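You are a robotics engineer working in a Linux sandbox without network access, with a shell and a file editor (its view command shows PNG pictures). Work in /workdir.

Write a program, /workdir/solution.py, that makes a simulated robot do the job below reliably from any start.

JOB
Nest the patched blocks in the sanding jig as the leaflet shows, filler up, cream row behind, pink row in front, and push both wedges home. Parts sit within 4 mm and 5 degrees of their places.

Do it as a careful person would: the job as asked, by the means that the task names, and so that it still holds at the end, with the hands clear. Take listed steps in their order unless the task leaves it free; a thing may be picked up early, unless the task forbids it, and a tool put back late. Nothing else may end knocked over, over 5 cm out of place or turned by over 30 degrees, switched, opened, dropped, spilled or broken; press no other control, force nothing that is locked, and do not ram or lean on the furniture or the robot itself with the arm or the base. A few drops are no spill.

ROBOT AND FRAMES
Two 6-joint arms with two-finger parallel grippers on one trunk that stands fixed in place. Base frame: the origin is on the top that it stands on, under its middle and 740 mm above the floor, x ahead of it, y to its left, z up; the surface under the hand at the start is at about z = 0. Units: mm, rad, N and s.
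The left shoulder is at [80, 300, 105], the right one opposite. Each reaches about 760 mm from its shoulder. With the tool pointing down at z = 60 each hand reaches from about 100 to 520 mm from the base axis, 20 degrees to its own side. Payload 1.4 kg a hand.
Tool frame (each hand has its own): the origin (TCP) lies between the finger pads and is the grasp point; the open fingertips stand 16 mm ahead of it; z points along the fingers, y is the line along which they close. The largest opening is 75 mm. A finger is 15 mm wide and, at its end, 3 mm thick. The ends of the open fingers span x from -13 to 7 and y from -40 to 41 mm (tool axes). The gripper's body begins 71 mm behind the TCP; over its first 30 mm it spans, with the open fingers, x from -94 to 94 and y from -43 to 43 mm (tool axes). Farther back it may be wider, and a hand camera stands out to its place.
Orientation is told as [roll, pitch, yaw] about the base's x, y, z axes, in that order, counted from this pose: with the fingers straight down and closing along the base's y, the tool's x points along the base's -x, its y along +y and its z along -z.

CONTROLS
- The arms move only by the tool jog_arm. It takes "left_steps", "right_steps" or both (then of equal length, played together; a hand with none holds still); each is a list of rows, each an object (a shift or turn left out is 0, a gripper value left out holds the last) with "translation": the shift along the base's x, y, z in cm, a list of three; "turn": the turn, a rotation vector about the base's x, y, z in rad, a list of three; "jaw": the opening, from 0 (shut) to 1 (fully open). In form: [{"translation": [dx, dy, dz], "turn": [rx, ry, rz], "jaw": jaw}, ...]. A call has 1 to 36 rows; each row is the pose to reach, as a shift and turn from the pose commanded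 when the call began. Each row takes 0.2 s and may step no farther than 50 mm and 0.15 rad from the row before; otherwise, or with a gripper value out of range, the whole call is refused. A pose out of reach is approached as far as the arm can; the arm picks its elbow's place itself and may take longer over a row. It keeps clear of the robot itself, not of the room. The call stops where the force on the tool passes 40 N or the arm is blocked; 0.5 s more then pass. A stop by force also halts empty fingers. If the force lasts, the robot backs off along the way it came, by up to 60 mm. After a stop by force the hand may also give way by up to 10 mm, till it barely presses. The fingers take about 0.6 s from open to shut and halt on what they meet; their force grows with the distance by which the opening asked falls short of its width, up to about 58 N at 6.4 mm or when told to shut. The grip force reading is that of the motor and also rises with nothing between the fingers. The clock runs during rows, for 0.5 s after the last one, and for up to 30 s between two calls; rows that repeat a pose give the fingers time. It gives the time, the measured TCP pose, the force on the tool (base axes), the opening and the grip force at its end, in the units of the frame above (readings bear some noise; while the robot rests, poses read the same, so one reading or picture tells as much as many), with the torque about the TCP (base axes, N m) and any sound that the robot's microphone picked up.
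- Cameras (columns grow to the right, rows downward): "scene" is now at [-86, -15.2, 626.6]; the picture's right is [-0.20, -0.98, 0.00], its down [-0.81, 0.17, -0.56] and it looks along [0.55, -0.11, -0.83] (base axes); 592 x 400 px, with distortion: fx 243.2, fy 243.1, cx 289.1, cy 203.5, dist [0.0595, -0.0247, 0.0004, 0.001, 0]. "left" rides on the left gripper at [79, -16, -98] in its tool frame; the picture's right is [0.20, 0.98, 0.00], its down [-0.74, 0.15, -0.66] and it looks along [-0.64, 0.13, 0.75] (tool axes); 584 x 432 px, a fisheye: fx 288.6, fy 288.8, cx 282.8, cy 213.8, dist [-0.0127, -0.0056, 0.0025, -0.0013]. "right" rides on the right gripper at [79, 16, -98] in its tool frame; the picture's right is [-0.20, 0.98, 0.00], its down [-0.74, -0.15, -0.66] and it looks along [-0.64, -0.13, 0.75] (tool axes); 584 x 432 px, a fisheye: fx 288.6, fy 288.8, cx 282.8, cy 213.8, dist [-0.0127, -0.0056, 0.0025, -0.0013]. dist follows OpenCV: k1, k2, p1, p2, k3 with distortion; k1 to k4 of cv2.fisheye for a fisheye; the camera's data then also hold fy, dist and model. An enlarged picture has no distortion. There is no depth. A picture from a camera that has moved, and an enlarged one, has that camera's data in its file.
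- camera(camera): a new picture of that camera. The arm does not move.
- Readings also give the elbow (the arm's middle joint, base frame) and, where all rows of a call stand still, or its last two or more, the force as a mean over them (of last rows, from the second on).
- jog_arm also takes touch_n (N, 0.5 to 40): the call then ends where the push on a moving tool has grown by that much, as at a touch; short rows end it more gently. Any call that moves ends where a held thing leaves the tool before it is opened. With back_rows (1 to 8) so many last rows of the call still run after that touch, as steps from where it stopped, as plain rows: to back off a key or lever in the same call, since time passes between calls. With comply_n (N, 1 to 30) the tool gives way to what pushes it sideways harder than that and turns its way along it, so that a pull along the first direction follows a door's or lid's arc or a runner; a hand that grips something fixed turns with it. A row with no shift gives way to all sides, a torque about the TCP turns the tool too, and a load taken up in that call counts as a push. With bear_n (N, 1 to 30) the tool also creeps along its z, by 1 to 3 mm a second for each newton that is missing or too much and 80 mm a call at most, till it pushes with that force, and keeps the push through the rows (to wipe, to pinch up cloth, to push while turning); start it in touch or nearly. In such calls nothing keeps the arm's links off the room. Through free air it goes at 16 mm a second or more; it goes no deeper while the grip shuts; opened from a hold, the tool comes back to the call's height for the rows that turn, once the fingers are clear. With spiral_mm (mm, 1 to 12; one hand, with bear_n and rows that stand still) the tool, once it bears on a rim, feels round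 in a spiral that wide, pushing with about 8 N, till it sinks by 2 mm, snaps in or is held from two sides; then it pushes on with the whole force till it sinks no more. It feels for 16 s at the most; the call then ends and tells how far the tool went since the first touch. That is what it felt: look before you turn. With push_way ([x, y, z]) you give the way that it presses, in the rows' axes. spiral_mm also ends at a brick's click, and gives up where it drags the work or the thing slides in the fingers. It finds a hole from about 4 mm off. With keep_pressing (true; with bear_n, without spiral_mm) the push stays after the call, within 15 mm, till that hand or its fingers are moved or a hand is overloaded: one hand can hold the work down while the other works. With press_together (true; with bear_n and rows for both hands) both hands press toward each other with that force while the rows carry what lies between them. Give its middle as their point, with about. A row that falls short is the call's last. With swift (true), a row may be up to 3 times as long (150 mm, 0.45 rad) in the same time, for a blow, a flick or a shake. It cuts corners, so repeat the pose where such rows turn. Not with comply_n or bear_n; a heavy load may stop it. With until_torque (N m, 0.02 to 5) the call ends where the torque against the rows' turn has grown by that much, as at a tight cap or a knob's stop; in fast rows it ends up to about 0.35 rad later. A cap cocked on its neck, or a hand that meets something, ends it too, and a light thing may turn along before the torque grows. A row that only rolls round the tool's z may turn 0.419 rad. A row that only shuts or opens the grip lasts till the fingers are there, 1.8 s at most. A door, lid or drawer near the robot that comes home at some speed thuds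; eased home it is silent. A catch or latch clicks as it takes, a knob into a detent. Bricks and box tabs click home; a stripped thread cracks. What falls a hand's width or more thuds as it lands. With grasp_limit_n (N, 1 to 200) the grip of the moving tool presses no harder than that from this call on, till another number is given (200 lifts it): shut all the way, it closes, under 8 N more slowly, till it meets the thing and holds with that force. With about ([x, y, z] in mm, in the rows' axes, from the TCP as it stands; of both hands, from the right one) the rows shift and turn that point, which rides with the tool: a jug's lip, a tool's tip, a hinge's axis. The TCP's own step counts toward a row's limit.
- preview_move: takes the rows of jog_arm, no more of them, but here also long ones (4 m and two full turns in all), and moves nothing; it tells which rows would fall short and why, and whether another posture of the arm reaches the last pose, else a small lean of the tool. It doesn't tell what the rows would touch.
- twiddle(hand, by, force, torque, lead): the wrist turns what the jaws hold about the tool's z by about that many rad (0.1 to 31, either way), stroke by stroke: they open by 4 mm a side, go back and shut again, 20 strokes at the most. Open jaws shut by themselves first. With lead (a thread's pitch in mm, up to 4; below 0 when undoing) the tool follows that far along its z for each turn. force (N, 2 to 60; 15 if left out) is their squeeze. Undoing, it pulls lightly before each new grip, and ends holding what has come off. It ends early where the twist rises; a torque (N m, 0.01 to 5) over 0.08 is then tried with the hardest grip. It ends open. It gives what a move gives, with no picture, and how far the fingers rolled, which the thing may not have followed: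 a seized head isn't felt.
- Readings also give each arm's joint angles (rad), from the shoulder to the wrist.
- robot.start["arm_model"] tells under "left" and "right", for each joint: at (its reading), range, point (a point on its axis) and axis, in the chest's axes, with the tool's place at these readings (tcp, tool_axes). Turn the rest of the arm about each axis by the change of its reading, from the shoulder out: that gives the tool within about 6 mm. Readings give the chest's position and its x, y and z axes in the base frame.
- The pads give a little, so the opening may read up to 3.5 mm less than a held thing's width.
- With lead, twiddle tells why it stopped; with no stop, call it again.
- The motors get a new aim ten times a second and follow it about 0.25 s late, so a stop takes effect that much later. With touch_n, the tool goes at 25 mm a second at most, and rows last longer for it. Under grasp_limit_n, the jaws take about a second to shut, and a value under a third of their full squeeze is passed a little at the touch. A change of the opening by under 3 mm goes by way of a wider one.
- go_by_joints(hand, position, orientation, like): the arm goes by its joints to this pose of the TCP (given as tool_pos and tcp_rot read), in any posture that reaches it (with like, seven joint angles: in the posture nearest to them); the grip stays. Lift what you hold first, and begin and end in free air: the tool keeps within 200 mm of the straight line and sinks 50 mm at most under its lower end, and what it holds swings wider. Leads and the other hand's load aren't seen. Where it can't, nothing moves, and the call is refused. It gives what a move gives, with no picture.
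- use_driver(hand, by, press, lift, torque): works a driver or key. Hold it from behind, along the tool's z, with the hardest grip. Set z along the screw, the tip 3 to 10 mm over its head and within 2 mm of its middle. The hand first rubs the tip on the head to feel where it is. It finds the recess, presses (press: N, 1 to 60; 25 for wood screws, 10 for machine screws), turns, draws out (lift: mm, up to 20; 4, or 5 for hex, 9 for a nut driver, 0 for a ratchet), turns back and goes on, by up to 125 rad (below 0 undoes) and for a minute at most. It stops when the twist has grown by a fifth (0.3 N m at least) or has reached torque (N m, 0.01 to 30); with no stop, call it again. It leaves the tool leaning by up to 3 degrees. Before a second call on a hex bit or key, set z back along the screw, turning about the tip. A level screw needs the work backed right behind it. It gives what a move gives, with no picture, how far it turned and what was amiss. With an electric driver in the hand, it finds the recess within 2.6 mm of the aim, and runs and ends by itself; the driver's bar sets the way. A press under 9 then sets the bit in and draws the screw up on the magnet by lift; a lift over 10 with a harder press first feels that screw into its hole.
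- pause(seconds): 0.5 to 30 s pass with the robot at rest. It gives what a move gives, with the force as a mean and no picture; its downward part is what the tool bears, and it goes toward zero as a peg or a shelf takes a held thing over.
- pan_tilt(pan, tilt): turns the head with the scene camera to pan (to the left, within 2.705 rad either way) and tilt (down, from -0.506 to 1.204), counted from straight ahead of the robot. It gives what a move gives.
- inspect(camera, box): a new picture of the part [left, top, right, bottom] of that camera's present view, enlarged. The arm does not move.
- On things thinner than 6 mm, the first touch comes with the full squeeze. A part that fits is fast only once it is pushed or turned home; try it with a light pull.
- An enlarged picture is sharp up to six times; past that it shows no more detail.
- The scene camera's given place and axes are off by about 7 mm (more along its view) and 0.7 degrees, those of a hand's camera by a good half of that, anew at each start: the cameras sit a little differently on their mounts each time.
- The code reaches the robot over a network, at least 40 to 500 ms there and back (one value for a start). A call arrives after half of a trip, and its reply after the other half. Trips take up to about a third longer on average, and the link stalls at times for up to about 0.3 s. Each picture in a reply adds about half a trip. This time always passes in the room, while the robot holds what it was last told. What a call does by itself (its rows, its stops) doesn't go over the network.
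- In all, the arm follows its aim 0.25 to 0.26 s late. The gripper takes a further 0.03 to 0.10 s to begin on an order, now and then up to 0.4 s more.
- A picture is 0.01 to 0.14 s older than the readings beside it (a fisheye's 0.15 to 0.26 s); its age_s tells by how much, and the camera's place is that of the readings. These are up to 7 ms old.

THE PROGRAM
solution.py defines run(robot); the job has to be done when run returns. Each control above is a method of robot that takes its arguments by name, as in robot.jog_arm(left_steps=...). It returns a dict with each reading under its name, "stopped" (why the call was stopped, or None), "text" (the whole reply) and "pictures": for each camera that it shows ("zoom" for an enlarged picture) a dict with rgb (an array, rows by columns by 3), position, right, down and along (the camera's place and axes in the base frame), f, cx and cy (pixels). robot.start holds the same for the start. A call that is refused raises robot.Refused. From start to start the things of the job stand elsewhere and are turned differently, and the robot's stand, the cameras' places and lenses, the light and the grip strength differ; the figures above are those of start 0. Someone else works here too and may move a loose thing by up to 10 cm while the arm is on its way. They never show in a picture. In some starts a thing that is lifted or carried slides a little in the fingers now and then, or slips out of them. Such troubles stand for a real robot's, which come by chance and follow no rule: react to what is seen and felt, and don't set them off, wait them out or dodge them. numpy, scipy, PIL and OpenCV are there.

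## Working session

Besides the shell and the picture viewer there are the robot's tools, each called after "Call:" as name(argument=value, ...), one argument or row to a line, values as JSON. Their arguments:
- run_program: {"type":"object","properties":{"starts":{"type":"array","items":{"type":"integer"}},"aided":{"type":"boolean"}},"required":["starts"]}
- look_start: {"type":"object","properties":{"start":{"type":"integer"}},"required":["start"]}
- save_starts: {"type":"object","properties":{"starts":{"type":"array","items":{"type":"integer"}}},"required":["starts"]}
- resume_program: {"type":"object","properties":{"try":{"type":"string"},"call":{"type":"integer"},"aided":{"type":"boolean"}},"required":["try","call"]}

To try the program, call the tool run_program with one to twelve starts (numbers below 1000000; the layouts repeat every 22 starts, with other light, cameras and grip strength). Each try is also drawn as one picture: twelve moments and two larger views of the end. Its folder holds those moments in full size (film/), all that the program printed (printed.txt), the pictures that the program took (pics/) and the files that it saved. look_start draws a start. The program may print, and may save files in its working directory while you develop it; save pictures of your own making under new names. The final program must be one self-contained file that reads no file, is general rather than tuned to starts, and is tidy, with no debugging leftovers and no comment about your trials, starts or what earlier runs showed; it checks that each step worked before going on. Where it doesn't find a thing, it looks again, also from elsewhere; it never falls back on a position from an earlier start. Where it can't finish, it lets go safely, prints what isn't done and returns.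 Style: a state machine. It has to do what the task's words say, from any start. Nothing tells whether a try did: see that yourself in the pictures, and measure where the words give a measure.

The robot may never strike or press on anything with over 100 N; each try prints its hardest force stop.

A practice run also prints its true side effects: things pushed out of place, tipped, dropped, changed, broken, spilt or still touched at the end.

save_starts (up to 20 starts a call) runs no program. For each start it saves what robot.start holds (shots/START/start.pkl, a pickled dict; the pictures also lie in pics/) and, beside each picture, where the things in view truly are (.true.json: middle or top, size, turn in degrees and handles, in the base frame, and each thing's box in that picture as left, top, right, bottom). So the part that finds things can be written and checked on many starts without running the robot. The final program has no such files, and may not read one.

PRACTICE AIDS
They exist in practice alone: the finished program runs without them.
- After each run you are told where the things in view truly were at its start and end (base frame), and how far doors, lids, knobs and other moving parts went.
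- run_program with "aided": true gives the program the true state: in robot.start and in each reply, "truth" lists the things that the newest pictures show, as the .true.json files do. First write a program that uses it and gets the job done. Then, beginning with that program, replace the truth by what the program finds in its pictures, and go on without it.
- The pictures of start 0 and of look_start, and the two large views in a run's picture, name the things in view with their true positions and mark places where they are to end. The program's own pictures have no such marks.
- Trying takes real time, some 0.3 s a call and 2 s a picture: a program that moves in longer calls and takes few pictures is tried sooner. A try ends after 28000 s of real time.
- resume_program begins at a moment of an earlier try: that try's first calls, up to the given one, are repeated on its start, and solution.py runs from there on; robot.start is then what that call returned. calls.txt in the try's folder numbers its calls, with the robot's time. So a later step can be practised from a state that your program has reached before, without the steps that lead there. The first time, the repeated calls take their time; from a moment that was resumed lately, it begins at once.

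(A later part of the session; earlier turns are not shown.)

```bash
cd /workdir && cat src/c_view.py src/d_find.py
```

```text
from b_model import *


# ---------------------------------------------------------------- pictures and edge fitting

class View:
    """One picture with its lens, the camera's believed pose and a mask of what is of no use."""

    def __init__(self, picture, pose=None):
        self.rgb = np.ascontiguousarray(picture["rgb"])
        self.focal = np.array([picture["f"], picture.get("fy", picture["f"])], float)
        self.centre = np.array([picture["cx"], picture["cy"]], float)
        self.model, self.dist = picture.get("model"), picture.get("dist")
        self.told = np.eye(4)
        axes = np.array([picture["right"], picture["down"], picture["along"]], float).T
        self.told[:3, :3] = Rotation.from_matrix(axes).as_matrix()
        self.told[:3, 3] = picture["position"]
        self.pose = self.told if pose is None else pose
        self.smooth = cv2.GaussianBlur(self.rgb.astype(np.float32), (0, 0), 0.6)
        self.masked = np.zeros(self.rgb.shape[:2], np.uint8)
        if self.model == "fisheye":
            rim = cv2.morphologyEx((self.rgb.max(2) < 12).astype(np.uint8), cv2.MORPH_OPEN, np.ones((15, 15)))
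            self.masked = cv2.dilate(rim, np.ones((13, 13)))
        self.masked[:2] = self.masked[-2:] = self.masked[:, :2] = self.masked[:, -2:] = 1

    def project(self, points):
        local = (points - self.pose[:3, 3]) @ self.pose[:3, :3]
        k = self.dist
        if self.model == "fisheye":
            r = np.hypot(local[..., 0], local[..., 1]) + 1e-9
            t = np.minimum(np.arctan2(r, local[..., 2]), 1.6)
            s = t * t
            flat = local[..., :2] * (t * (1 + s * (k[0] + s * (k[1] + s * (k[2] + s * k[3])))) / r)[..., None]
        else:
            flat = local[..., :2] / np.maximum(local[..., 2:], 1e-3)
            if self.model == "radial":
                x, y = flat[..., 0], flat[..., 1]
                s = np.minimum(x * x + y * y, 2.6)
                gain = 1 + s * (k[0] + s * (k[1] + s * k[4]))
                flat = np.stack([x * gain + 2 * k[2] * x * y + k[3] * (s + 2 * x * x),
                                 y * gain + 2 * k[3] * x * y + k[2] * (s + 2 * y * y)], -1)
        return np.clip(flat * self.focal + self.centre, -9999, 9999)

    def usable(self, pixels):
        rows, cols = self.masked.shape
        at = np.rint(pixels).astype(int)
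        return self.masked[np.clip(at[..., 1], 0, rows - 1), np.clip(at[..., 0], 0, cols - 1)] == 0

    def colours(self, pixels):
        """The picture's colours at an n x m array of pixels."""
        at = pixels.astype(np.float32)
        return cv2.remap(self.smooth, at[..., 0], at[..., 1], cv2.INTER_LINEAR, borderMode=cv2.BORDER_REPLICATE)

    def cover(self, things):
        """The pixels that the things take up."""
        cover = np.zeros_like(self.masked)
        shares = np.linspace(0, 1, 9)[:, None, None, None]
        for thing in things:
            for solid in thing.shape.solids:
                corners = apply(thing.pose, solid.reshape(-1, 3))
                points = (corners + shares * (corners[:, None] - corners)).reshape(-1, 3)
                points = points[(points - self.pose[:3, 3]) @ self.pose[:3, 2] > 10]
                if len(points):
                    cv2.fillConvexPoly(cover, cv2.convexHull(np.rint(self.project(points)).astype(np.int32)), 1)
        return cover

    def mask_out(self, things, margin=3):
        self.masked |= cv2.dilate(self.cover(things), np.ones((2 * margin + 1,) * 2))

    def shows(self, points, things):
        """Which points are in the picture and not behind one of the things."""
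        eye, seen = self.pose[:3, 3], self.usable(self.project(points))
        for thing in things:
            rays, to = points[seen] - eye, thing.pose[:3, 3] - eye
            share = np.clip(rays @ to / (rays * rays).sum(1), 0, 1)
            near = np.flatnonzero(seen)[np.linalg.norm(to - rays * share[:, None], axis=1) < thing.shape.radius]
            if len(near):
                back = inverse(thing.pose)
                seen[near] = ~thing.shape.hides(apply(back, eye), apply(back, points[near]))
        return seen

    def edges(self, things, others=(), outline_only=False):
        """The edge samples of the things that show: points, tangents, weights, whose they are."""
        columns = []
        for k, thing in enumerate(things):
            shape = thing.shape
            sight = apply(inverse(thing.pose), self.pose[:3, 3]) - shape.points
            facing = np.einsum("nij,nj->ni", shape.sides, sight) / np.linalg.norm(sight, axis=1)[:, None]
            most, least = facing.max(1), facing.min(1)
            keep = (most > 0.12) & (shape.weights > 0) & ((least < 0) | (least > (2 if outline_only else 0.08)))
            columns.append((apply(thing.pose, shape.points[keep]), shape.tangents[keep] @ thing.pose[:3, :3].T,
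                            shape.weights[keep], np.full(keep.sum(), k)))
        columns = [np.concatenate(column) for column in zip(*columns)]
        seen = self.shows(columns[0], list(things) + [other for other in others if other not in things])
        return [column[seen] for column in columns]

    def trace(self, points, tangents):
        """Where edge samples lie in the picture, their normals there, and how much each counts."""
        pixels = self.project(points)
        along = self.project(points + 0.2 * tangents) - pixels
        length = np.linalg.norm(along, axis=1) + 1e-9
        return pixels, along[:, ::-1] * [-1, 1] / length[:, None], np.minimum(1, length / 0.15) * self.usable(pixels)

    def contrast(self, pixels, normals, reach, step=0.5):
        """Colour contrast across each edge sample, at offsets of up to reach pixels."""
        offsets = np.arange(-reach - 2 * step, reach + 2.01 * step, step)
        across = pixels[:, None] + normals[:, None] * offsets[:, None]
        along = normals[:, None, ::-1] * [-1, 1]
        profile = sum(self.colours(across + k * along) for k in (-1.2, 0, 1.2)) / 3
        change = profile[:, 2:] - profile[:, :-2]
        grey = change.mean(2, keepdims=True)
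        return offsets[1:-1], np.sqrt(3 * grey[..., 0] ** 2 + 4 * ((change - grey) ** 2).sum(2))

    def find_edges(self, pixels, normals, reach):
        """Offset and strength of the best edge near each sample."""
        offsets, strength = self.contrast(pixels, normals, reach)
        inner = strength[:, 1:-1]
        peak = (inner >= strength[:, :-2]) & (inner > strength[:, 2:])
        merit = peak * np.sqrt(inner) * np.exp(-0.9 * (offsets[1:-1] / reach) ** 2)
        rows, k = np.arange(len(pixels)), merit.argmax(1) + 1
        a, b, c = strength[rows, k - 1], strength[rows, k], strength[rows, k + 1]
        found = offsets[k] + 0.5 * np.clip(0.5 * (a - c) / np.minimum(a - 2 * b + c, -1e-6), -1, 1)
        return found, b * peak.any(1)

    def slopes(self, points, pixels, normals, about):
        """How each sample moves along its normal per step of its body about the given point."""
        grad = np.stack([((self.project(points + 0.05 * axis) - pixels) * normals).sum(1) / 0.05
                         for axis in np.eye(3)], 1)
        return np.hstack([grad, np.cross(points - about, grad)])

    def support(self, things, others=(), outline_only=False):
        """For each thing, the weight of its edges that the picture bears out and of all that show."""
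        points, tangents, weights, whose = self.edges(things, others, outline_only)
        if not len(points):
            return np.zeros((2, len(things)))
        pixels, normals, counts = self.trace(points, tangents)
        found, strength = self.find_edges(pixels, normals, 2.5)
        borne = (np.abs(found) < 1.2) & (strength > 5)
        return np.array([np.bincount(whose, weights * counts * share, len(things)) for share in (borne, 1)])


def agreement(views, things, others=(), outline_only=False):
    """The share of the things' visible edges that the views bear out, and their weight."""
    borne, shown = sum(view.support(things, others, outline_only) for view in views).sum(1)
    return borne / max(shown, 1e-6), shown


EDGE_NOISE = 1.2


def edge_equations(view, points, tangents, weights, about, reach):
    """Slopes, offsets and weights of the edge samples as they are found in the view."""
    if not len(points):
        return np.zeros((0, 6)), np.zeros(0), np.zeros(0)
    pixels, normals, counts = view.trace(points, tangents)
    found, strength = view.find_edges(pixels, normals, reach)
    return view.slopes(points, pixels, normals, about), found, weights * counts * np.clip((strength - 3) / 12, 0, 1)


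def refine(pose, prior, covariance, equations, reaches):
    """Robust fit of a pose to edges. equations(pose, reach, afresh) searches them in each round."""
    stiffness = np.linalg.inv(covariance)
    for k, reach in enumerate(reaches):
        rows = equations(pose, reach, k in (0, len(reaches) - 2))
        slopes, found, weights = (np.concatenate(column) for column in zip(*rows))
        off, step = step_between(prior, pose), np.zeros(6)
        for softness in (0.6, 0.3, 0.2):
            trust = weights / (1 + ((found - slopes @ step) / (softness * reach)) ** 2) ** 2 / EDGE_NOISE ** 2
            normal = slopes.T @ (slopes * trust[:, None]) + stiffness
            step = np.linalg.solve(normal, slopes.T @ (trust * found) - stiffness @ off)
        pose = nudged(pose, step)
    return pose, np.linalg.inv(normal)


def fit_thing(views, thing, others, covariance, reaches=(5, 3, 2, 2), prior=None):
    """Move the thing to where the views show it. Returns the covariance of its pose."""
    samples = {}

    def equations(pose, reach, afresh):
        thing.pose = pose
        for view in views if afresh else ():
            points, tangents, weights, _ = view.edges([thing], others)
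            samples[view] = apply(inverse(pose), points), tangents @ pose[:3, :3], weights
        return [edge_equations(view, apply(pose, points), tangents @ pose[:3, :3].T, weights, pose[:3, 3], reach)
                for view, (points, tangents, weights) in samples.items()]

    thing.pose, left = refine(thing.pose, thing.pose if prior is None else prior, covariance, equations, reaches)
    return left


def fit_camera(views, things, others, covariance, reaches=(5, 3, 2, 2), prior=None, outline_only=False):
    """Move the camera that took all the views to where they fit the things (one list for each view)."""
    samples = {}

    def equations(pose, reach, afresh):
        for view, own in zip(views, things):
            view.pose = pose
            if afresh:
                samples[view] = view.edges(own, others, outline_only)[:3]
        rows = [edge_equations(view, *samples[view], pose[:3, 3], reach) for view in views]
        return [(-slopes, found, weights) for slopes, found, weights in rows]

    start = views[0].pose
    pose, left = refine(start, start if prior is None else prior, covariance, equations, reaches)
    for view in views:
        view.pose = pose
    return left


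def best_steps(view, things, others, about, steps, count=1, blur=1.5, outline_only=False):
    """Of many trial steps of the things about a point, those that lay most edges on contrast."""
    points, tangents, weights, _ = view.edges(things, others, outline_only)
    if len(points) < 5:
        return np.zeros((1, 6))
    some = slice(None, None, 1 + len(points) // 400)
    pixels, normals, counts = view.trace(points[some], tangents[some])
    moves = view.slopes(points[some], pixels, normals, about).astype(np.float32) @ steps.T.astype(np.float32)
    reach = min(70, int(np.abs(moves).max()) + 2)
    offsets, strength = view.contrast(pixels, normals, reach, step=1.0)
    strength = np.sqrt(np.clip(strength - 4, 0, 50)).astype(np.float32)
    strength *= view.usable(pixels[:, None] + normals[:, None] * offsets[:, None])
    strength = cv2.GaussianBlur(strength, (int(blur * 3) * 2 + 1, 1), blur)
    at = np.clip(np.rint(moves - offsets[0]).astype(np.int32), 0, len(offsets) - 1)
    scores = (weights[some] * counts) @ np.take_along_axis(strength, at, 1)
    chosen = []
    while len(chosen) < count and scores.max() >= 0:
        chosen.append(scores.argmax())
        scores[np.abs(moves - moves[:, chosen[-1:]]).mean(0) < 2 * blur] = -1
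    return steps[chosen]
from c_view import *


# ---------------------------------------------------------------- finding things

# Tones are log(red / green), log(green / blue) and log(green), each less that of the table.
TONES = {BLOCK: ((-0.17, -0.12, 0.15), (0.2, 0.13, 1.5)), BAR: ((0.17, 0.07, -0.8), (0.45, 0.35, 0.1)),
         WEDGE: ((0.55, -0.5, -3.0), (4.0, 1.0, 0.2)), JIG: ((0.08, 0.16, -0.2), (0.32, 0.5, 0.7))}
TONE_SLACK = np.array([0.08, 0.08, 0.25])
LYING = spread(3, 0.001, 0.001, 4)
NEAR_BY = draws(spread(4, 0.001, 0.001, 3), 3000)


def tones_of(rgb):
    red, green, blue = np.moveaxis(np.log(rgb + 4.0), -1, 0)
    return np.stack([red - green, green - blue, green], -1)


def likeness(tones, shape):
    low, high = TONES[shape]
    return np.clip(1 - np.maximum(low - tones, tones - high) / TONE_SLACK, 0, 1).prod(-1)


class Area:
    """A level rectangle, given by a frame and its bounds in that frame."""

    def __init__(self, frame, x, y):
        self.frame, self.x, self.y = frame, x, y

    def grid(self, pitch, z):
        x, y = np.meshgrid(np.arange(*self.x, pitch), np.arange(*self.y, pitch))
        return apply(self.frame, np.stack([x, y, np.full(x.shape, z)], -1))


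def note_table_tone(view, area, things):
    """Gives the view the tone of the bare table in it."""
    pixels = view.project(area.grid(8, 0)).reshape(-1, 2)
    pixels = np.rint(pixels[view.usable(pixels)]).astype(int)
    bare = pixels[view.cover(things)[pixels[:, 1], pixels[:, 0]] == 0]
    samples = view.smooth[bare[:, 1], bare[:, 0]] if len(bare) > 20 else view.smooth.reshape(-1, 3)
    view.table = np.median(tones_of(samples), axis=0)


def top_face(shape, pitch):
    """Samples of the shape's top: along its outline, their directions, and inside it."""
    on_top = (shape.points[:, 2] > shape.height - 0.1) & (shape.weights == 1)
    some = slice(None, None, 1 + on_top.sum() // 70)
    tangents = shape.tangents[on_top][some]
    inside = lattice(np.arange(shape.low[0], shape.high[0], pitch), np.arange(shape.low[1], shape.high[1], pitch),
                     [shape.height])
    inside = inside[shape.gap(inside - [0, 0, 3]) < -2.5]
    for x, y, _, radius, _, _ in shape.ovals:
        inside = inside[np.hypot(inside[:, 0] - x, inside[:, 1] - y) > radius + 1.5]
    inside = inside[np.random.default_rng(0).permutation(len(inside))[:30]]
    return shape.points[on_top][some], np.arctan2(tangents[:, 1], tangents[:, 0]), inside


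def plan_of(views, shape, ground):
    """The views laid on a plane: how much each spot is an edge in 18 directions, and of the shape's tone."""
    total = np.zeros(ground.shape[:2] + (4,), np.float32)
    for view in views:
        pixels = view.project(ground)
        valid = cv2.erode(view.usable(pixels).astype(np.uint8), np.ones((3, 3))).astype(np.float32)
        tones = (tones_of(view.colours(pixels)) - view.table).astype(np.float32)
        gx, gy = (cv2.Sobel(tones, -1, *order, scale=1 / 8) * np.float32([2.5, 2.5, 1]) for order in ((1, 0), (0, 1)))
        norm = (gx * gx + gy * gy).sum(2) + 0.04 ** 2
        layers = (gy * gy - gx * gx).sum(2) / norm, -2 * (gx * gy).sum(2) / norm, likeness(tones, shape), valid
        total += np.dstack(layers) * valid[..., None]
    unseen = total[..., 3] == 0
    cosine, sine, tone = np.moveaxis(total[..., :3] / np.maximum(total[..., 3:], 1), -1, 0)
    edges = [np.clip((cosine * np.cos(a) + sine * np.sin(a) - 0.4) / 0.5, 0, 1) for a in np.arange(18) * 20 * DEG]
    return ([np.where(unseen, 0.3, cv2.GaussianBlur(edge, (0, 0), 0.7)).astype(np.float32) for edge in edges],
            np.where(unseen, 0.3, tone).astype(np.float32))


def candidates(views, shape, area, floor, count, pitch=2.0):
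    """The likeliest poses of the shape, lying on the given floor within the area."""
    ground = area.grid(pitch, floor + shape.height)
    edges, tone = plan_of(views, shape, ground)
    outline, directions, inside = top_face(shape, 3)
    rows, cols = tone.shape
    pad = int(shape.radius / pitch) + 2
    edges, tone = [np.pad(edge, pad) for edge in edges], np.pad(tone, pad)

    def mean_over(maps, points, yaw):
        total = np.zeros((rows, cols), np.float32)
        for layer, (x, y) in zip(maps, np.rint(apply(turn(z=yaw), points)[:, :2] / pitch).astype(int) + pad):
            total += layer[y:y + rows, x:x + cols]
        return total / len(points)

    best, best_yaw = np.zeros((2, rows, cols), np.float32)
    for yaw in np.arange(0, np.pi if shape is BAR else 2 * np.pi, 1.8 * pitch / shape.radius):
        bins = np.rint((directions + yaw) / (10 * DEG)).astype(int) % 18
        score = mean_over([edges[k] for k in bins], outline, yaw) * mean_over([tone] * len(inside), inside, yaw)
        best_yaw[score > best] = yaw
        np.maximum(best, score, out=best)
    poses = []
    while len(poses) < count and best.max() > 0.12:
        row, col = np.unravel_index(best.argmax(), best.shape)
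        poses.append(planar(*ground[row, col, :2], best_yaw[row, col] + yaw_of(area.frame), floor))
        taken = (120, 8) if shape is BAR else (14, 14)
        cv2.ellipse(best, (int(col), int(row)), [int(radius / pitch) for radius in taken],
                    float(best_yaw[row, col] / DEG), 0, 360, 0, -1)
    return poses


def top_tones(views, thing, others):
    """The tones at those spots on the thing's top that the views show."""
    points = apply(thing.pose, top_face(thing.shape, 3)[2])
    tones = [tones_of(view.colours(view.project(points)[None])[0])[view.shows(points, others)] - view.table
             for view in views]
    return np.concatenate(tones)


def refit(views, thing, others, covariance=LYING, trials=NEAR_BY, count=2, blur=1):
    """The thing as the views show it near its pose, the share of its edges borne out and the weight of all."""
    def starts():
        yield thing.pose
        for view in views:
            for step in best_steps(view, [thing], others, thing.pose[:3, 3], trials, count, blur):
                yield nudged(thing.pose, step)

    fits = []
    for pose in starts():
        trial = thing.at(pose)
        fit_thing(views, trial, others, covariance, (5, 3, 2, 2) if blur < 2 or not fits else (9, 7, 5, 3, 2, 2))
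        fits.append((trial, *agreement(views, [trial], others)))
        if fits[-1][1] > 0.9:
            break
    return max(fits, key=lambda fit: fit[1] + 0.04 * (fit is fits[0]))


def find_camera(view, things, others, prior, covariance):
    """Searches, coarse to fine, where the view was taken. Returns its agreement, pose and that pose's covariance."""
    def moved(scale, trials, count, blur):
        steps = best_steps(view, things, others, view.pose[:3, 3], draws(scale * covariance, trials), count, blur)
        return [nudged(view.pose, -step) for step in steps]

    view.pose, fits = prior, []
    for view.pose in moved(2, 6000, 6, 4):
        for scale, blur in ((0.3, 3), (0.05, 2)):
            view.pose = moved(scale, 2000, 1, blur)[0]
        left = fit_camera([view], [things], others, 2 * covariance, (8, 5, 3, 2, 2), prior)
        fits.append((*agreement([view], things, others), view.pose, left))
        if fits[-1][0] > 0.85:
            break
    return max(fits, key=lambda fit: fit[0])


def in_sight(views, thing):
    """The views that have a fair part of the thing in them."""
    points = apply(thing.pose, thing.shape.rim[::5])
    return [view for view in views if view.usable(view.project(points)).mean() > 0.15]
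```

```bash
cd /workdir && cat src/e_arm.py
```

```text
from d_find import *


# ---------------------------------------------------------------- the arms

class Trouble(Exception):
    """A step did not come out as planned."""


ROW_MM, ROW_RAD, ROWS = 45.0, 0.13, 36
FREE_LAG = np.array([3, 3, 5, DEG, DEG, DEG])   # a free hand rests nearer than this to its commanded pose

# What makes the true tool pose differ from the read one, as means and spreads: joint offsets,
# give under the hand's weight, the base against the scene, the tool against the wrist.
ERROR_MEAN = np.r_[np.zeros(6), -0.004, -0.001, -0.009, -0.02, np.zeros(12)]
ERROR_SPREAD = np.r_[0.01, 0.01, 0.008, 0.02, 0.035, 0.03, 0.002, 0.003, 0.004, 0.004,
                     9, 9, 2, 0.3 * DEG, DEG, DEG, 1, 1, 2, 0.3 * DEG, 0.3 * DEG, DEG]
FIRST_DOUBT = np.diag(ERROR_SPREAD ** 2)
PLAY = spread(0.9, 0.6, 0.2, 0.2)

# How a part slides between the pads, about them and in the tool's axes: a little, and at the most.
PADS = np.array([0, 0, TIP - 4])
SLIDE = {shape: np.diag(np.square([mm, 0.5, mm, 0.7 * DEG, 1.2 * mm * DEG, 0.7 * DEG]))
         for shape, mm in ((BLOCK, 5), (WEDGE, 5), (BAR, 1.5))}
SLIDES = lattice(np.arange(-16, 17, 2), [0], np.arange(-16, 17, 2), [0], np.arange(-24, 25, 2) * DEG, [0])


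def error_slopes(side, reading):
    """How each of those errors nudges the tool."""
    q = joints_for(side, reading)
    frames = arm_frames(side, np.where(np.isnan(q), [0, 1.2, CRANK, 0.5, np.pi / 2, 0], q))
    point, axes = reading[:3, 3], reading[:3, :3]
    hinges = [frame[:3, k] * sign for frame, k, sign in zip(frames, (2, 1, 1, 1, 0, 2), (-side, 1, 1, 1, side, side))]
    joints = np.array([np.r_[np.cross(hinge, point - frame[:3, 3]), hinge] for hinge, frame in zip(hinges, frames)]).T
    load = (lever(axes @ [-25, 0, -95]) @ joints)[2, 1:5] / [300, 300, 100, 100]
    return np.hstack([joints, joints[:, 1:5] * load, lever(point - arm_base(side)), np.kron(np.eye(2), axes)])


class Rig:
    """The robot's calls; every reply brings both arms up to date."""

    def __init__(self, robot):
        self.robot = robot
        self.arms = [Arm(self, name, robot.start) for name in SIDES]

    def call(self, control, **arguments):
        try:
            reply = getattr(self.robot, control)(**arguments)
        except self.robot.Refused as refusal:
            raise Trouble(f"{control} was refused: {refusal}") from refusal
        if "left_tool_pos" in reply:
            for arm in self.arms:
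                arm.note(reply)
        return reply

    def view(self, camera, box=None):
        if box is None:
            return View(self.call("camera", camera=camera)["pictures"][camera])
        return View(self.call("inspect", camera=camera, box=[int(edge) for edge in box])["pictures"]["zoom"])

    def other(self, arm):
        return self.arms[arm is self.arms[0]]

    def bodies(self):
        return [thing for arm in self.arms for thing in arm.body()]


class Arm:
    """One arm. Its poses are true ones, as far as its camera has shown how its readings err."""

    def __init__(self, rig, name, start):
        self.rig, self.name, self.side = rig, name, SIDES[name]
        self.note(start)
        self.aim = self.reading
        self.mount = None
        self.errors, self.doubt = ERROR_MEAN, FIRST_DOUBT
        self.local_error = np.zeros(6)
        self.held = None    # the part between the fingers, posed in the tool's frame
        self.gripped = None     # that pose as the grip was planned
        self.barred = []    # tool poses at which the robot would not go on
        self.shunned = []   # tool poses at which a step failed

    def note(self, reply):
        self.reading = shift(*reply[self.name + "_tool_pos"])
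        self.reading[:3, :3] = Rotation.from_euler("xyz", reply[self.name + "_tcp_rot"]).as_matrix() @ DOWN[:3, :3]
        self.opening = reply[self.name + "_opening"]

    def error_at(self, reading):
        return error_slopes(self.side, reading) @ self.errors + self.local_error

    @property
    def tool(self):
        return nudged(self.reading, self.error_at(self.reading))

    @property
    def load(self):
        """The held part, where it is now."""
        return self.held.at(self.tool @ self.held.pose)

    def lead(self, most):
        """How far the command is ahead of the soft arm, cut to so many mm."""
        return at_most(self.aim[:3, 3] - self.reading[:3, 3], most)

    def reading_for(self, tool):
        reading = tool
        for _ in range(3):
            reading = nudged(tool, -self.error_at(reading))
        return reading

    def on_stand(self, tools):
        """One or many tool poses in the frame of the robot's stand, which differs a little from the scene's."""
        base = shift(*arm_base(self.side))
        return base @ inverse(nudged(base, self.errors[10:16])) @ tools @ inverse(nudged(np.eye(4), self.errors[16:]))

    def joints(self, tools):
        return joints_for(self.side, self.on_stand(tools))

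    def room(self, tools):
        q = self.joints(np.asarray(tools))
        return np.minimum(room_in(q), room_in(q - self.errors[:6]))

    def body(self):
        return hand_of(self.tool, self.opening) + links_of(self.side, joints_for(self.side, self.reading))

    # ------------------------------------------------------------ moving

    def rows_along(self, start, path, pace):
        """Readings one row apart along the path, setting off and arriving gently."""
        poses = [start] + [self.reading_for(tool) for tool in path]
        steps = [step_between(a, b) for a, b in zip(poses, poses[1:])]
        lengths = [max(np.linalg.norm(s[:3]) / ROW_MM, np.linalg.norm(s[3:]) / ROW_RAD) / pace + 1e-6 for s in steps]
        marks = np.r_[0, np.cumsum(lengths)]
        count = int(marks[-1] + 1.5) + (2 if marks[-1] > 1 else 0)
        speeds = np.minimum(1, np.minimum(np.arange(count) + 1, np.arange(count, 0, -1) - 0.3) / 2.5)
        rows = []
        for mark in np.cumsum(speeds) / speeds.sum() * marks[-1]:
            k = min(np.searchsorted(marks, mark) - 1, len(steps) - 1)
            rows.append(nudged(poses[k], steps[k] * (mark - marks[k]) / lengths[k]))
        return rows

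    def send(self, rows, opening=None, **options):
        """Plays rows of readings. Returns why the arm was stopped, if it was."""
        while rows:
            now, rows = rows[:ROWS], rows[ROWS:]
            steps = [step_between(self.aim, row) for row in now]
            jaw = {} if opening is None else {"jaw": float(np.clip(opening / WIDEST, 0, 1))}
            steps = [{"translation": (step[:3] / 10).tolist(), "turn": step[3:].tolist(), **jaw} for step in steps]
            reply = self.rig.call("jog_arm", **{self.name + "_steps": steps}, **options)
            trace("send", self.name, len(now), opening, options, reply["stopped"] and reply["stopped"][:60], step_between(now[-1], self.reading) * U, reply[self.name + "_wrist_force"], self.opening)  #dev
            if "out of reach" in reply["text"]:
                self.aim = self.reading
                self.barred.append(self.tool)
                raise Trouble(f"the {self.name} arm doesn't reach")
            if reply["stopped"]:
                self.aim = self.aim_after(reply["stopped"], [self.aim] + now)
                return reply["stopped"]
            self.aim = now[-1]
        return None

    def aim_after(self, stop, rows):
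        """The commanded pose after a stop: on the line of the row if that is told and moves, else the reading."""
        told = re.search(r"row (\d+).*row's line", stop)
        if not told:
            return self.reading
        start, end = rows[int(told[1]) - 1], rows[int(told[1])]
        way = (end - start)[:3, 3]
        if way @ way < 1e-4:
            return self.reading
        return shift(*way * ((self.reading - end)[:3, 3] @ way) / (way @ way)) @ end

    def move(self, legs, opening=None, pace=1.0, **options):
        """Moves along legs, each a list of tool poses. Returns why the arm was stopped, if it was."""
        rows = [self.aim]
        for leg in legs:
            rows += self.rows_along(rows[-1], leg, pace)
        return self.send(rows[1:] + rows[-1:], opening, **options)

    def go(self, legs, opening=None, pace=1.0, **options):
        """A move that should meet nothing."""
        stopped = self.move(legs, opening, pace, **options)
        if stopped:
            raise Trouble(f"the {self.name} arm was stopped: {stopped}")
        lag = step_between(self.aim, self.reading)
        if np.linalg.norm(lag[:3]) > 14:
            raise Trouble(f"the {self.name} arm is held back")
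        if "touch_n" not in options:
            self.aim = nudged(self.aim, lag - np.clip(lag, -FREE_LAG, FREE_LAG))

    def set_jaw(self, opening, **options):
        return self.send([self.aim] * 3, opening, **options)

    def relax(self, opening):
        """Opens the fingers, and takes back a sideways lead that would make the freed hand jump."""
        return self.send([shift(*(self.lead(2) - self.lead(30))[:2]) @ self.aim] * 3, opening)

    # ------------------------------------------------------------ the hand's camera

    def find_mount(self):
        """Finds how the camera really sits from where it shows the fingers. Ends with them open."""
        views, fingers = [], []
        for opening in (30, WIDEST):
            self.set_jaw(opening)
            views.append(self.rig.view(self.name))
            fingers.append(fingers_of(np.eye(4), self.opening))
        views[0].pose = told = inverse(self.reading) @ views[-1].told
        trials = np.pad(lattice(*[np.arange(-12, 12.1, 1.5)] * 3), ((0, 0), (0, 3)))
        fits = []
        for step in best_steps(views[0], fingers[0], [], np.zeros(3), trials, 3, outline_only=True):
            views[0].pose = nudged(told, -step)
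            fit_camera(views, fingers, [], spread(4, 4, 0.3, 0.3), prior=told, outline_only=True)
            shares = [agreement([view], own, outline_only=True)[0] for view, own in zip(views, fingers)]
            fits.append((np.mean(shares), views[0].pose))
        share, self.mount = max(fits, key=lambda fit: fit[0])
        trace("mount", self.name, share, step_between(told, self.mount) * U)  #dev
        return share > 0.5

    def snap(self, things):
        """A picture from the hand's camera, without the hand and what it holds, whose pose is brought up to date."""
        view = self.rig.view(self.name)
        view.pose = self.mount
        view.mask_out(hand_of(np.eye(4), self.opening)[:3], 4)
        if self.held:
            self.fit_held(view, [thing.at(inverse(self.tool) @ thing.pose) for thing in things])
            view.mask_out([self.held], 4)
        view.pose = self.tool @ self.mount
        return view

    def fit_held(self, view, others):
        """Refits the held part, starting from a pose that is square between the pads."""
        slid = step_between(self.gripped, self.held.pose) * [1, 0, 1, 0, 1, 0]
        square = self.held.at(nudged(self.gripped, slid))
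        to_part = lever(square.pose[:3, 3] - PADS)
        covariance = to_part @ SLIDE[square.shape] @ to_part.T
        fitted, share, _ = refit([view], square, others, covariance, SLIDES @ to_part.T, 10, 2)
        fitted, share, _ = refit([view], fitted, others, covariance, SLIDES @ to_part.T / 2.5, 5)
        trace("held", share, step_between(self.held.pose, fitted.pose) * U, step_between(self.gripped, fitted.pose) * U)  #dev
        if share < 0.6:
            raise Trouble(f"the {self.name} hand's camera doesn't show the part in the fingers")
        self.held.pose = fitted.pose

    def locate(self, view, things, others):
        """Poses the hand's view among the things, and learns from it. Returns whether they fit.

        Where they don't, it doubts all that it has learnt and searches more widely.
        """
        slopes = error_slopes(self.side, self.reading)
        tool = nudged(self.reading, slopes @ self.errors)
        prior = tool @ self.mount
        to_camera = lever(prior[:3, 3] - tool[:3, 3])

        def fit(doubt):
            expected = slopes @ doubt @ slopes.T + PLAY
            return *find_camera(view, things, others, prior, to_camera @ expected @ to_camera.T), doubt, expected

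        best = fit(self.doubt)
        if best[0] < 0.7 and best[1] > 120:
            wide = fit(FIRST_DOUBT)
            best = wide if wide[0] > max(0.8, best[0] + 0.2) else best
        share, shown, view.pose, left, doubt, expected = best
        found = step_between(tool, view.pose @ inverse(self.mount))
        trace("locate", self.name, share, shown, found * U, "exp", np.sqrt(np.diag(expected))[:3], "left", np.sqrt(np.diag(left)) * U)  #dev
        if share < 0.5 or shown < 25:
            view.pose = self.tool @ self.mount
            return False
        to_tool = np.linalg.inv(to_camera)
        gain = doubt @ slopes.T @ np.linalg.inv(expected) * (share > 0.75)
        self.errors = self.errors + gain @ found
        self.doubt = doubt - gain @ (expected - to_tool @ left @ to_tool.T / 2) @ gain.T
        self.local_error = found - slopes @ gain @ found
        return True
```

```bash
cd /workdir && cat src/f_scene.py
```

```text
from e_arm import *


# ---------------------------------------------------------------- what lies where

PINKISH = 0.035
HELD_BAR = np.diag(np.square([3, 0.6, 2, 0.3 * DEG, 2 * DEG, 0.25 * DEG]))     # the doubt in its pose, in its own axes

# How near its place a part has to be (mm, rad): as it is laid in, once the rows are pushed together, and in the end.
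LAID, READY, HOME = (6.5, 8 * DEG), (3.3, 4 * DEG), (3.9, 4.8 * DEG)


class Scene:
    """The jig, the leaflet and the parts, as last seen."""

    def __init__(self, rig):
        self.rig = rig
        self.jig = self.leaflet = None
        self.parts, self.misfits = [], []   # misfits lie near their places, but not near enough
        self.changed = False                # whether a part has gone from where it lay since the last survey
        self.camera_error, self.whole = np.eye(4), None     # how the head's camera really sits; its last full view
        self.cells = self.unseen = None     # spots on the bench, and how much each is worth a look

    def things(self, but=None):
        return [thing for thing in [self.jig, self.leaflet] + self.parts if thing and thing is not but]

    def obstacles(self, but=None):
        wall = [Thing("wall", WALL, self.jig.pose)] if self.jig else []
        return self.things(but) + wall + [TABLE]

    def bench(self):
        return Area(self.jig.pose, (-520, 230), (-600, 600))

    def board(self):
        return Area(self.jig.pose, (-260, 80), (-260, 260))

    def missing(self, shape):
        kinds = [kind for kind in COUNTS if SHAPES[kind] is shape]
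        return sum(COUNTS[kind] for kind in kinds) - sum(part.shape is shape for part in self.parts)

    # ------------------------------------------------------------ the head's camera

    def head_view(self, box=None):
        view = self.rig.view("scene", box)
        view.pose = view.told @ self.camera_error
        view.mask_out(self.rig.bodies(), 1)
        return view

    def close_up(self, pose, solid):
        """An enlarged picture that holds the solid at that pose."""
        pixels = self.whole.project(apply(pose, solid.reshape(-1, 3)))
        size = np.array(self.whole.rgb.shape[1::-1])
        half = size * np.clip((np.ptp(pixels, axis=0) / size).max() * 1.06, 1 / 6, 1) / 2
        middle = np.clip((pixels.min(0) + pixels.max(0)) / 2, half, size - half)
        return self.head_view([*(middle - half), *(middle + half)])

    def tiles(self, whole):
        """Enlarged pictures that cover the bench."""
        pixels = whole.project(self.bench().grid(20, 20)).reshape(-1, 2)
        pixels = pixels[whole.usable(pixels)]
        size = np.array(whole.rgb.shape[1::-1]) / 2.8
        low, high = pixels.min(0), pixels.max(0)
        counts = np.ceil((high - low - 6) / (size - 6)).astype(int)
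        corners = lattice(*[np.linspace(a, max(a, b - s), n) for a, b, s, n in zip(low, high, size, counts)])
        views = []
        for corner in corners:
            inside = ((pixels >= corner) & (pixels <= corner + size)).all(1)
            if inside.sum() > 15:
                views.append(self.head_view([*corner, *np.minimum(corner + size, whole.rgb.shape[1::-1])]))
                pixels = pixels[~inside]
        return views

    def find_jig(self, whole):
        """Finds the jig, and from its known size how the head's camera really sits."""
        note_table_tone(whole, Area(np.eye(4), (0, 550), (-450, 450)), [])
        for pose in candidates([whole], JIG, Area(np.eye(4), (50, 800), (-650, 650)), 0, 3, pitch=4.0):
            jig = Thing("jig", JIG, pose)
            fit_thing([whole], jig, [], spread(5, 0.001, 0.001, 2), (3, 2, 2))
            view = self.close_up(jig.pose, JIG.corners)
            fit_camera([view], [[jig]], [], spread(8, 10, 1, 1), (10, 8, 6, 4, 3, 2, 2), view.told)
            share = agreement([view], [jig])[0]
            trace("jig", xyw(jig.pose), share, step_between(view.told, view.pose) * U)  #dev
            if share > 0.55:
                self.jig, self.camera_error = jig, inverse(view.told) @ view.pose
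                whole.pose = whole.told @ self.camera_error
                return True
        return False

    def find_leaflet(self, whole):
        fits = []
        for y in (-140, -70, 0, 70, 140):
            leaflet = Thing("leaflet", LEAFLET, self.jig.pose @ shift(130, y))
            trials = lattice(np.arange(-60, 61, 5), np.arange(-50, 51, 5), [0], [0], [0], np.arange(-14, 15) * DEG)
            trials[:, :2] = trials[:, :2] @ self.jig.pose[:2, :2].T
            leaflet.pose = nudged(leaflet.pose, best_steps(whole, [leaflet], [], leaflet.pose[:3, 3], trials, blur=1)[0])
            fit_thing([whole], leaflet, [], spread(10, 0.001, 0.001, 3), (5, 4, 3, 2, 2))
            fits.append((agreement([whole], [leaflet])[0], leaflet))
        share, leaflet = max(fits, key=lambda fit: fit[0])
        trace("leaflet", xyw(inverse(self.jig.pose) @ leaflet.pose), [round(f[0], 2) for f in fits])  #dev
        if share > 0.5:
            self.leaflet = leaflet

    # ------------------------------------------------------------ the parts

    def name(self, views, part):
        """Gives the part its kind by the tone of its top, if that shows and suits its shape."""
        tones = top_tones(views, part, self.things(but=part))
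        if len(tones) >= 6 and likeness(tones, part.shape).mean() > 0.4:
            part.redness = np.median(tones[:, 0])
            part.kind = {BAR: "bar", WEDGE: "wedge", BLOCK: "pink" if part.redness > PINKISH else "cream"}[part.shape]

    def sort_blocks(self):
        """With all blocks in sight and falling into two halves by tone, the redder half is pink."""
        blocks = sorted((part for part in self.parts if part.shape is BLOCK), key=lambda part: part.redness)
        if not self.missing(BLOCK) and np.diff([block.redness for block in blocks]).argmax() == COUNTS["cream"] - 1:
            for k, block in enumerate(blocks):
                block.kind = "cream" if k < COUNTS["cream"] else "pink"
            trace("redness", np.array([block.redness for block in blocks]))  #dev

    def overlaps(self, part):
        return clearance(part.skin(), self.things(but=part), 1) < -4 or clearance(
            apply(part.pose, part.shape.skin * [0.9, 0.4, 0] + [0, 0, 10]), self.things(but=part), 1) < -2

    def floor_at(self, pose):
        return BOARD if self.jig.gap(np.r_[pose[:2, 3], 1]) < 0 else 0.0

    def fit_lying(self, views, part):
        """Fits a part that lies flat. Returns the share of its edges borne out and the weight of all."""
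        others = self.things(but=part)
        part.pose = refit(views, part, others)[0].pose
        if part.shape is BAR:
            slid = [part.at(part.pose @ shift(x)) for x in np.arange(-120, 121, 4)]
            part.pose = max(slid, key=lambda bar: np.prod(agreement(views, [bar], others))).pose
            fit_thing(views, part, others, LYING)
        return agreement(views, [part], others)

    def find_parts(self, views, area, floor=0.0):
        """Looks in the views for the parts that are missing."""
        for shape in (BAR, WEDGE, BLOCK):
            if not self.missing(shape):
                continue
            found, poses = [], candidates(views, shape, area, floor, 18 if shape is BLOCK else 6)
            for pose in poses + [self.jig.pose @ place.pose for place in PLACES if SHAPES[place.kind] is shape]:
                part = Thing(None, shape, pose)
                own = in_sight(views, part)
                if own and self.floor_at(pose) == floor and not self.overlaps(part):
                    found.append((*self.fit_lying(own, part), part, own))
            for share, shown, part, own in sorted(found, key=lambda fit: -fit[0] ** 4 * fit[1]):
                if share > 0.8 and shown > 30 and self.missing(shape) and not self.overlaps(part):
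                    self.name(own, part)
                    if part.kind:
                        self.parts.append(part)
                if share > 0.6 and (part.kind or not self.overlaps(part)): trace("part", part.kind, xyw(self.on_jig(part)), floor, share, shown)  #dev
        self.sort_blocks()

    def track(self, views, part):
        """Refits a known part. Returns whether the views show it there, or None if they show too little."""
        own = in_sight(views, part)
        if not own:
            return None
        trial, share, shown = refit(own, part, self.things(but=part))
        trace("track", part.kind, xyw(self.on_jig(trial)), xyw(trial.pose) - xyw(part.pose), share, shown)  #dev
        if shown < 30:
            return None
        found = bool(share > 0.6 and self.jig.gap(apply(trial.pose, trial.shape.rim) + [0, 0, 2]).min() > -1.8)
        if found:
            part.pose = trial.pose
        return found

    def confirm(self, views, part):
        """Refits a part, afresh from its place if it has one, and forgets it if the views deny it."""
        found = self.track(views, part)
        for place in PLACES:
            if found is False and self.sits(part, place):
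                twin = part.at(self.jig.pose @ place.pose)
                self.parts.remove(part)
                found = self.track(views, twin)
                self.parts.append(part)
                part.pose = twin.pose
        if found is False:
            self.forget(part)

    def forget(self, part):
        self.parts.remove(part)
        self.changed = True

    def put_down(self, part):
        self.parts.append(part)
        self.misfits = [other for other in self.misfits if other is not part]

    def survey(self):
        """Brings everything up to date with the head's camera. Returns whether the jig is in sight."""
        whole = self.whole = self.head_view()
        if not self.jig and not self.find_jig(whole):
            return False
        if not self.leaflet:
            self.find_leaflet(whole)
        views = self.tiles(whole)
        for view in views:
            note_table_tone(view, self.bench(), self.things())
        for part in list(self.parts):
            self.confirm(views, part)
        self.changed = False
        self.find_parts(views, self.bench())
        self.find_parts(views, self.board(), BOARD)
        self.cells = self.bench().grid(25, 15).reshape(-1, 3)
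        seen = np.any([view.usable(view.project(self.cells)) for view in views], axis=0)
        self.unseen = np.where(seen, 0.03, 1.0) * (np.abs(apply(inverse(self.jig.pose), self.cells)[:, 1]) < 540)
        return True

    def inspect(self):
        """Refits the parts in the jig in enlarged pictures, and notes those that sit too loosely."""
        views = [self.close_up(self.jig.pose, prism(box(-165, 25, y - 105, y + 105), 0, FENCE)) for y in (-95, 95)]
        for part in [part for part in self.parts if not self.is_loose(part)]:
            self.confirm(views, part)
        self.misfits, within = [], HOME if any(map(self.occupant, WEDGES)) else READY
        self.misfits = [part for place in PLACES
                        if not place.push and (part := self.occupant(place)) and not self.sits(part, place, within)]

    def look(self, arm, sure=True, moved=None):
        """Takes a picture with the hand's camera, finds the hand from it, and checks the parts near by."""
        view = arm.snap(self.things())
        robot = self.rig.other(arm).body() + arm.body()[4:6]
        located = arm.locate(view, [self.jig] + [part for part in self.parts if part is not moved], self.things() + robot)
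        if sure and not located:
            raise Trouble(f"the {arm.name} hand's camera doesn't show what was expected")
        view.mask_out(robot)
        for part in [part for part in self.parts if located and part is not moved]:
            if apart(part.pose, arm.tool)[0] < 90 + part.shape.radius:
                if not self.is_loose(part):
                    self.track([view], part)
                else:
                    share, shown = agreement([view], [part], self.things())
                    self.changed |= bool(share < 0.4 and shown > 50)
        if sure and arm.held and arm.held.shape is BAR:
            self.look_at_ends(arm)
        return view

    def look_at_ends(self, arm):
        """Refits a held bar with the head's camera, which tells far better how it lies lengthwise."""
        bar = arm.load
        views = [self.close_up(bar.pose, prism(box(x - 50, x + 50, -30, 30), 0, 20)) for x in (-140, 140)]
        axes = np.kron(np.eye(2), bar.pose[:3, :3])
        covariance = axes @ HELD_BAR @ axes.T
        fitted, share, shown = refit(views, bar, self.things(), covariance, draws(4 * covariance, 8000), 4)
        trace("ends", share, shown, step_between(self.on_jig(bar), self.on_jig(fitted)) * U)  #dev
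        if share > 0.7 and shown > 20:
            arm.held.pose = inverse(arm.tool) @ fitted.pose
        elif shown > 60:
            raise Trouble("the head's camera doesn't show the bar in the fingers")

    def look_for_parts(self, arm):
        view = self.look(arm, sure=False)
        ahead = view.pose[:3, 3] + 200 * view.pose[:3, 2]
        area = Area(shift(*ahead[:2]), (-240, 240), (-240, 240))
        note_table_tone(view, area, self.things())
        for floor in (0.0, BOARD):
            self.find_parts([view], area, floor)

    # ------------------------------------------------------------ parts and places

    def on_jig(self, part):
        return inverse(self.jig.pose) @ part.pose

    def is_loose(self, part):
        return bool(part.pose[2, 3] < BOARD / 2)

    def miss(self, part, pose):
        """The step from a pose in the jig's frame to the part, in that frame."""
        turns = (0, np.pi) if part.shape is BAR else (0,)
        steps = [step_between(pose @ turn(z=angle), self.on_jig(part)) for angle in turns]
        return min(steps, key=lambda step: np.linalg.norm(step[3:]))

    def sits(self, part, place, within=LAID):
        if part.kind != place.kind or part in self.misfits:
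            return False
        off, turned = np.linalg.norm(self.miss(part, place.pose).reshape(2, 3), axis=1)
        return off < within[0] and turned < within[1] and off + turned * part.shape.radius < 10

    def occupant(self, place):
        return next((part for part in self.parts if self.sits(part, place)), None)

    def is_home(self, place):
        return any(self.sits(part, place, HOME) for part in self.parts)

    def spare(self):
        """The parts that are in no place."""
        return [part for part in self.parts if not any(self.sits(part, place) for place in PLACES)]

    def is_lined_up(self, part, place):
        """Whether the part lies on the board where a push takes it to the place."""
        if not place.push or part.kind != place.kind or self.is_loose(part):
            return False
        miss, way = self.miss(part, place.pose), np.r_[place.push, 0]
        along = miss[:3] @ way
        before, across, turned = {BAR: (20, 5, 5 * DEG), WEDGE: (85, 14, 12 * DEG)}[part.shape]
        return -before < along < 6 and np.linalg.norm(miss[:3] - along * way) < across and abs(miss[5]) < turned
```

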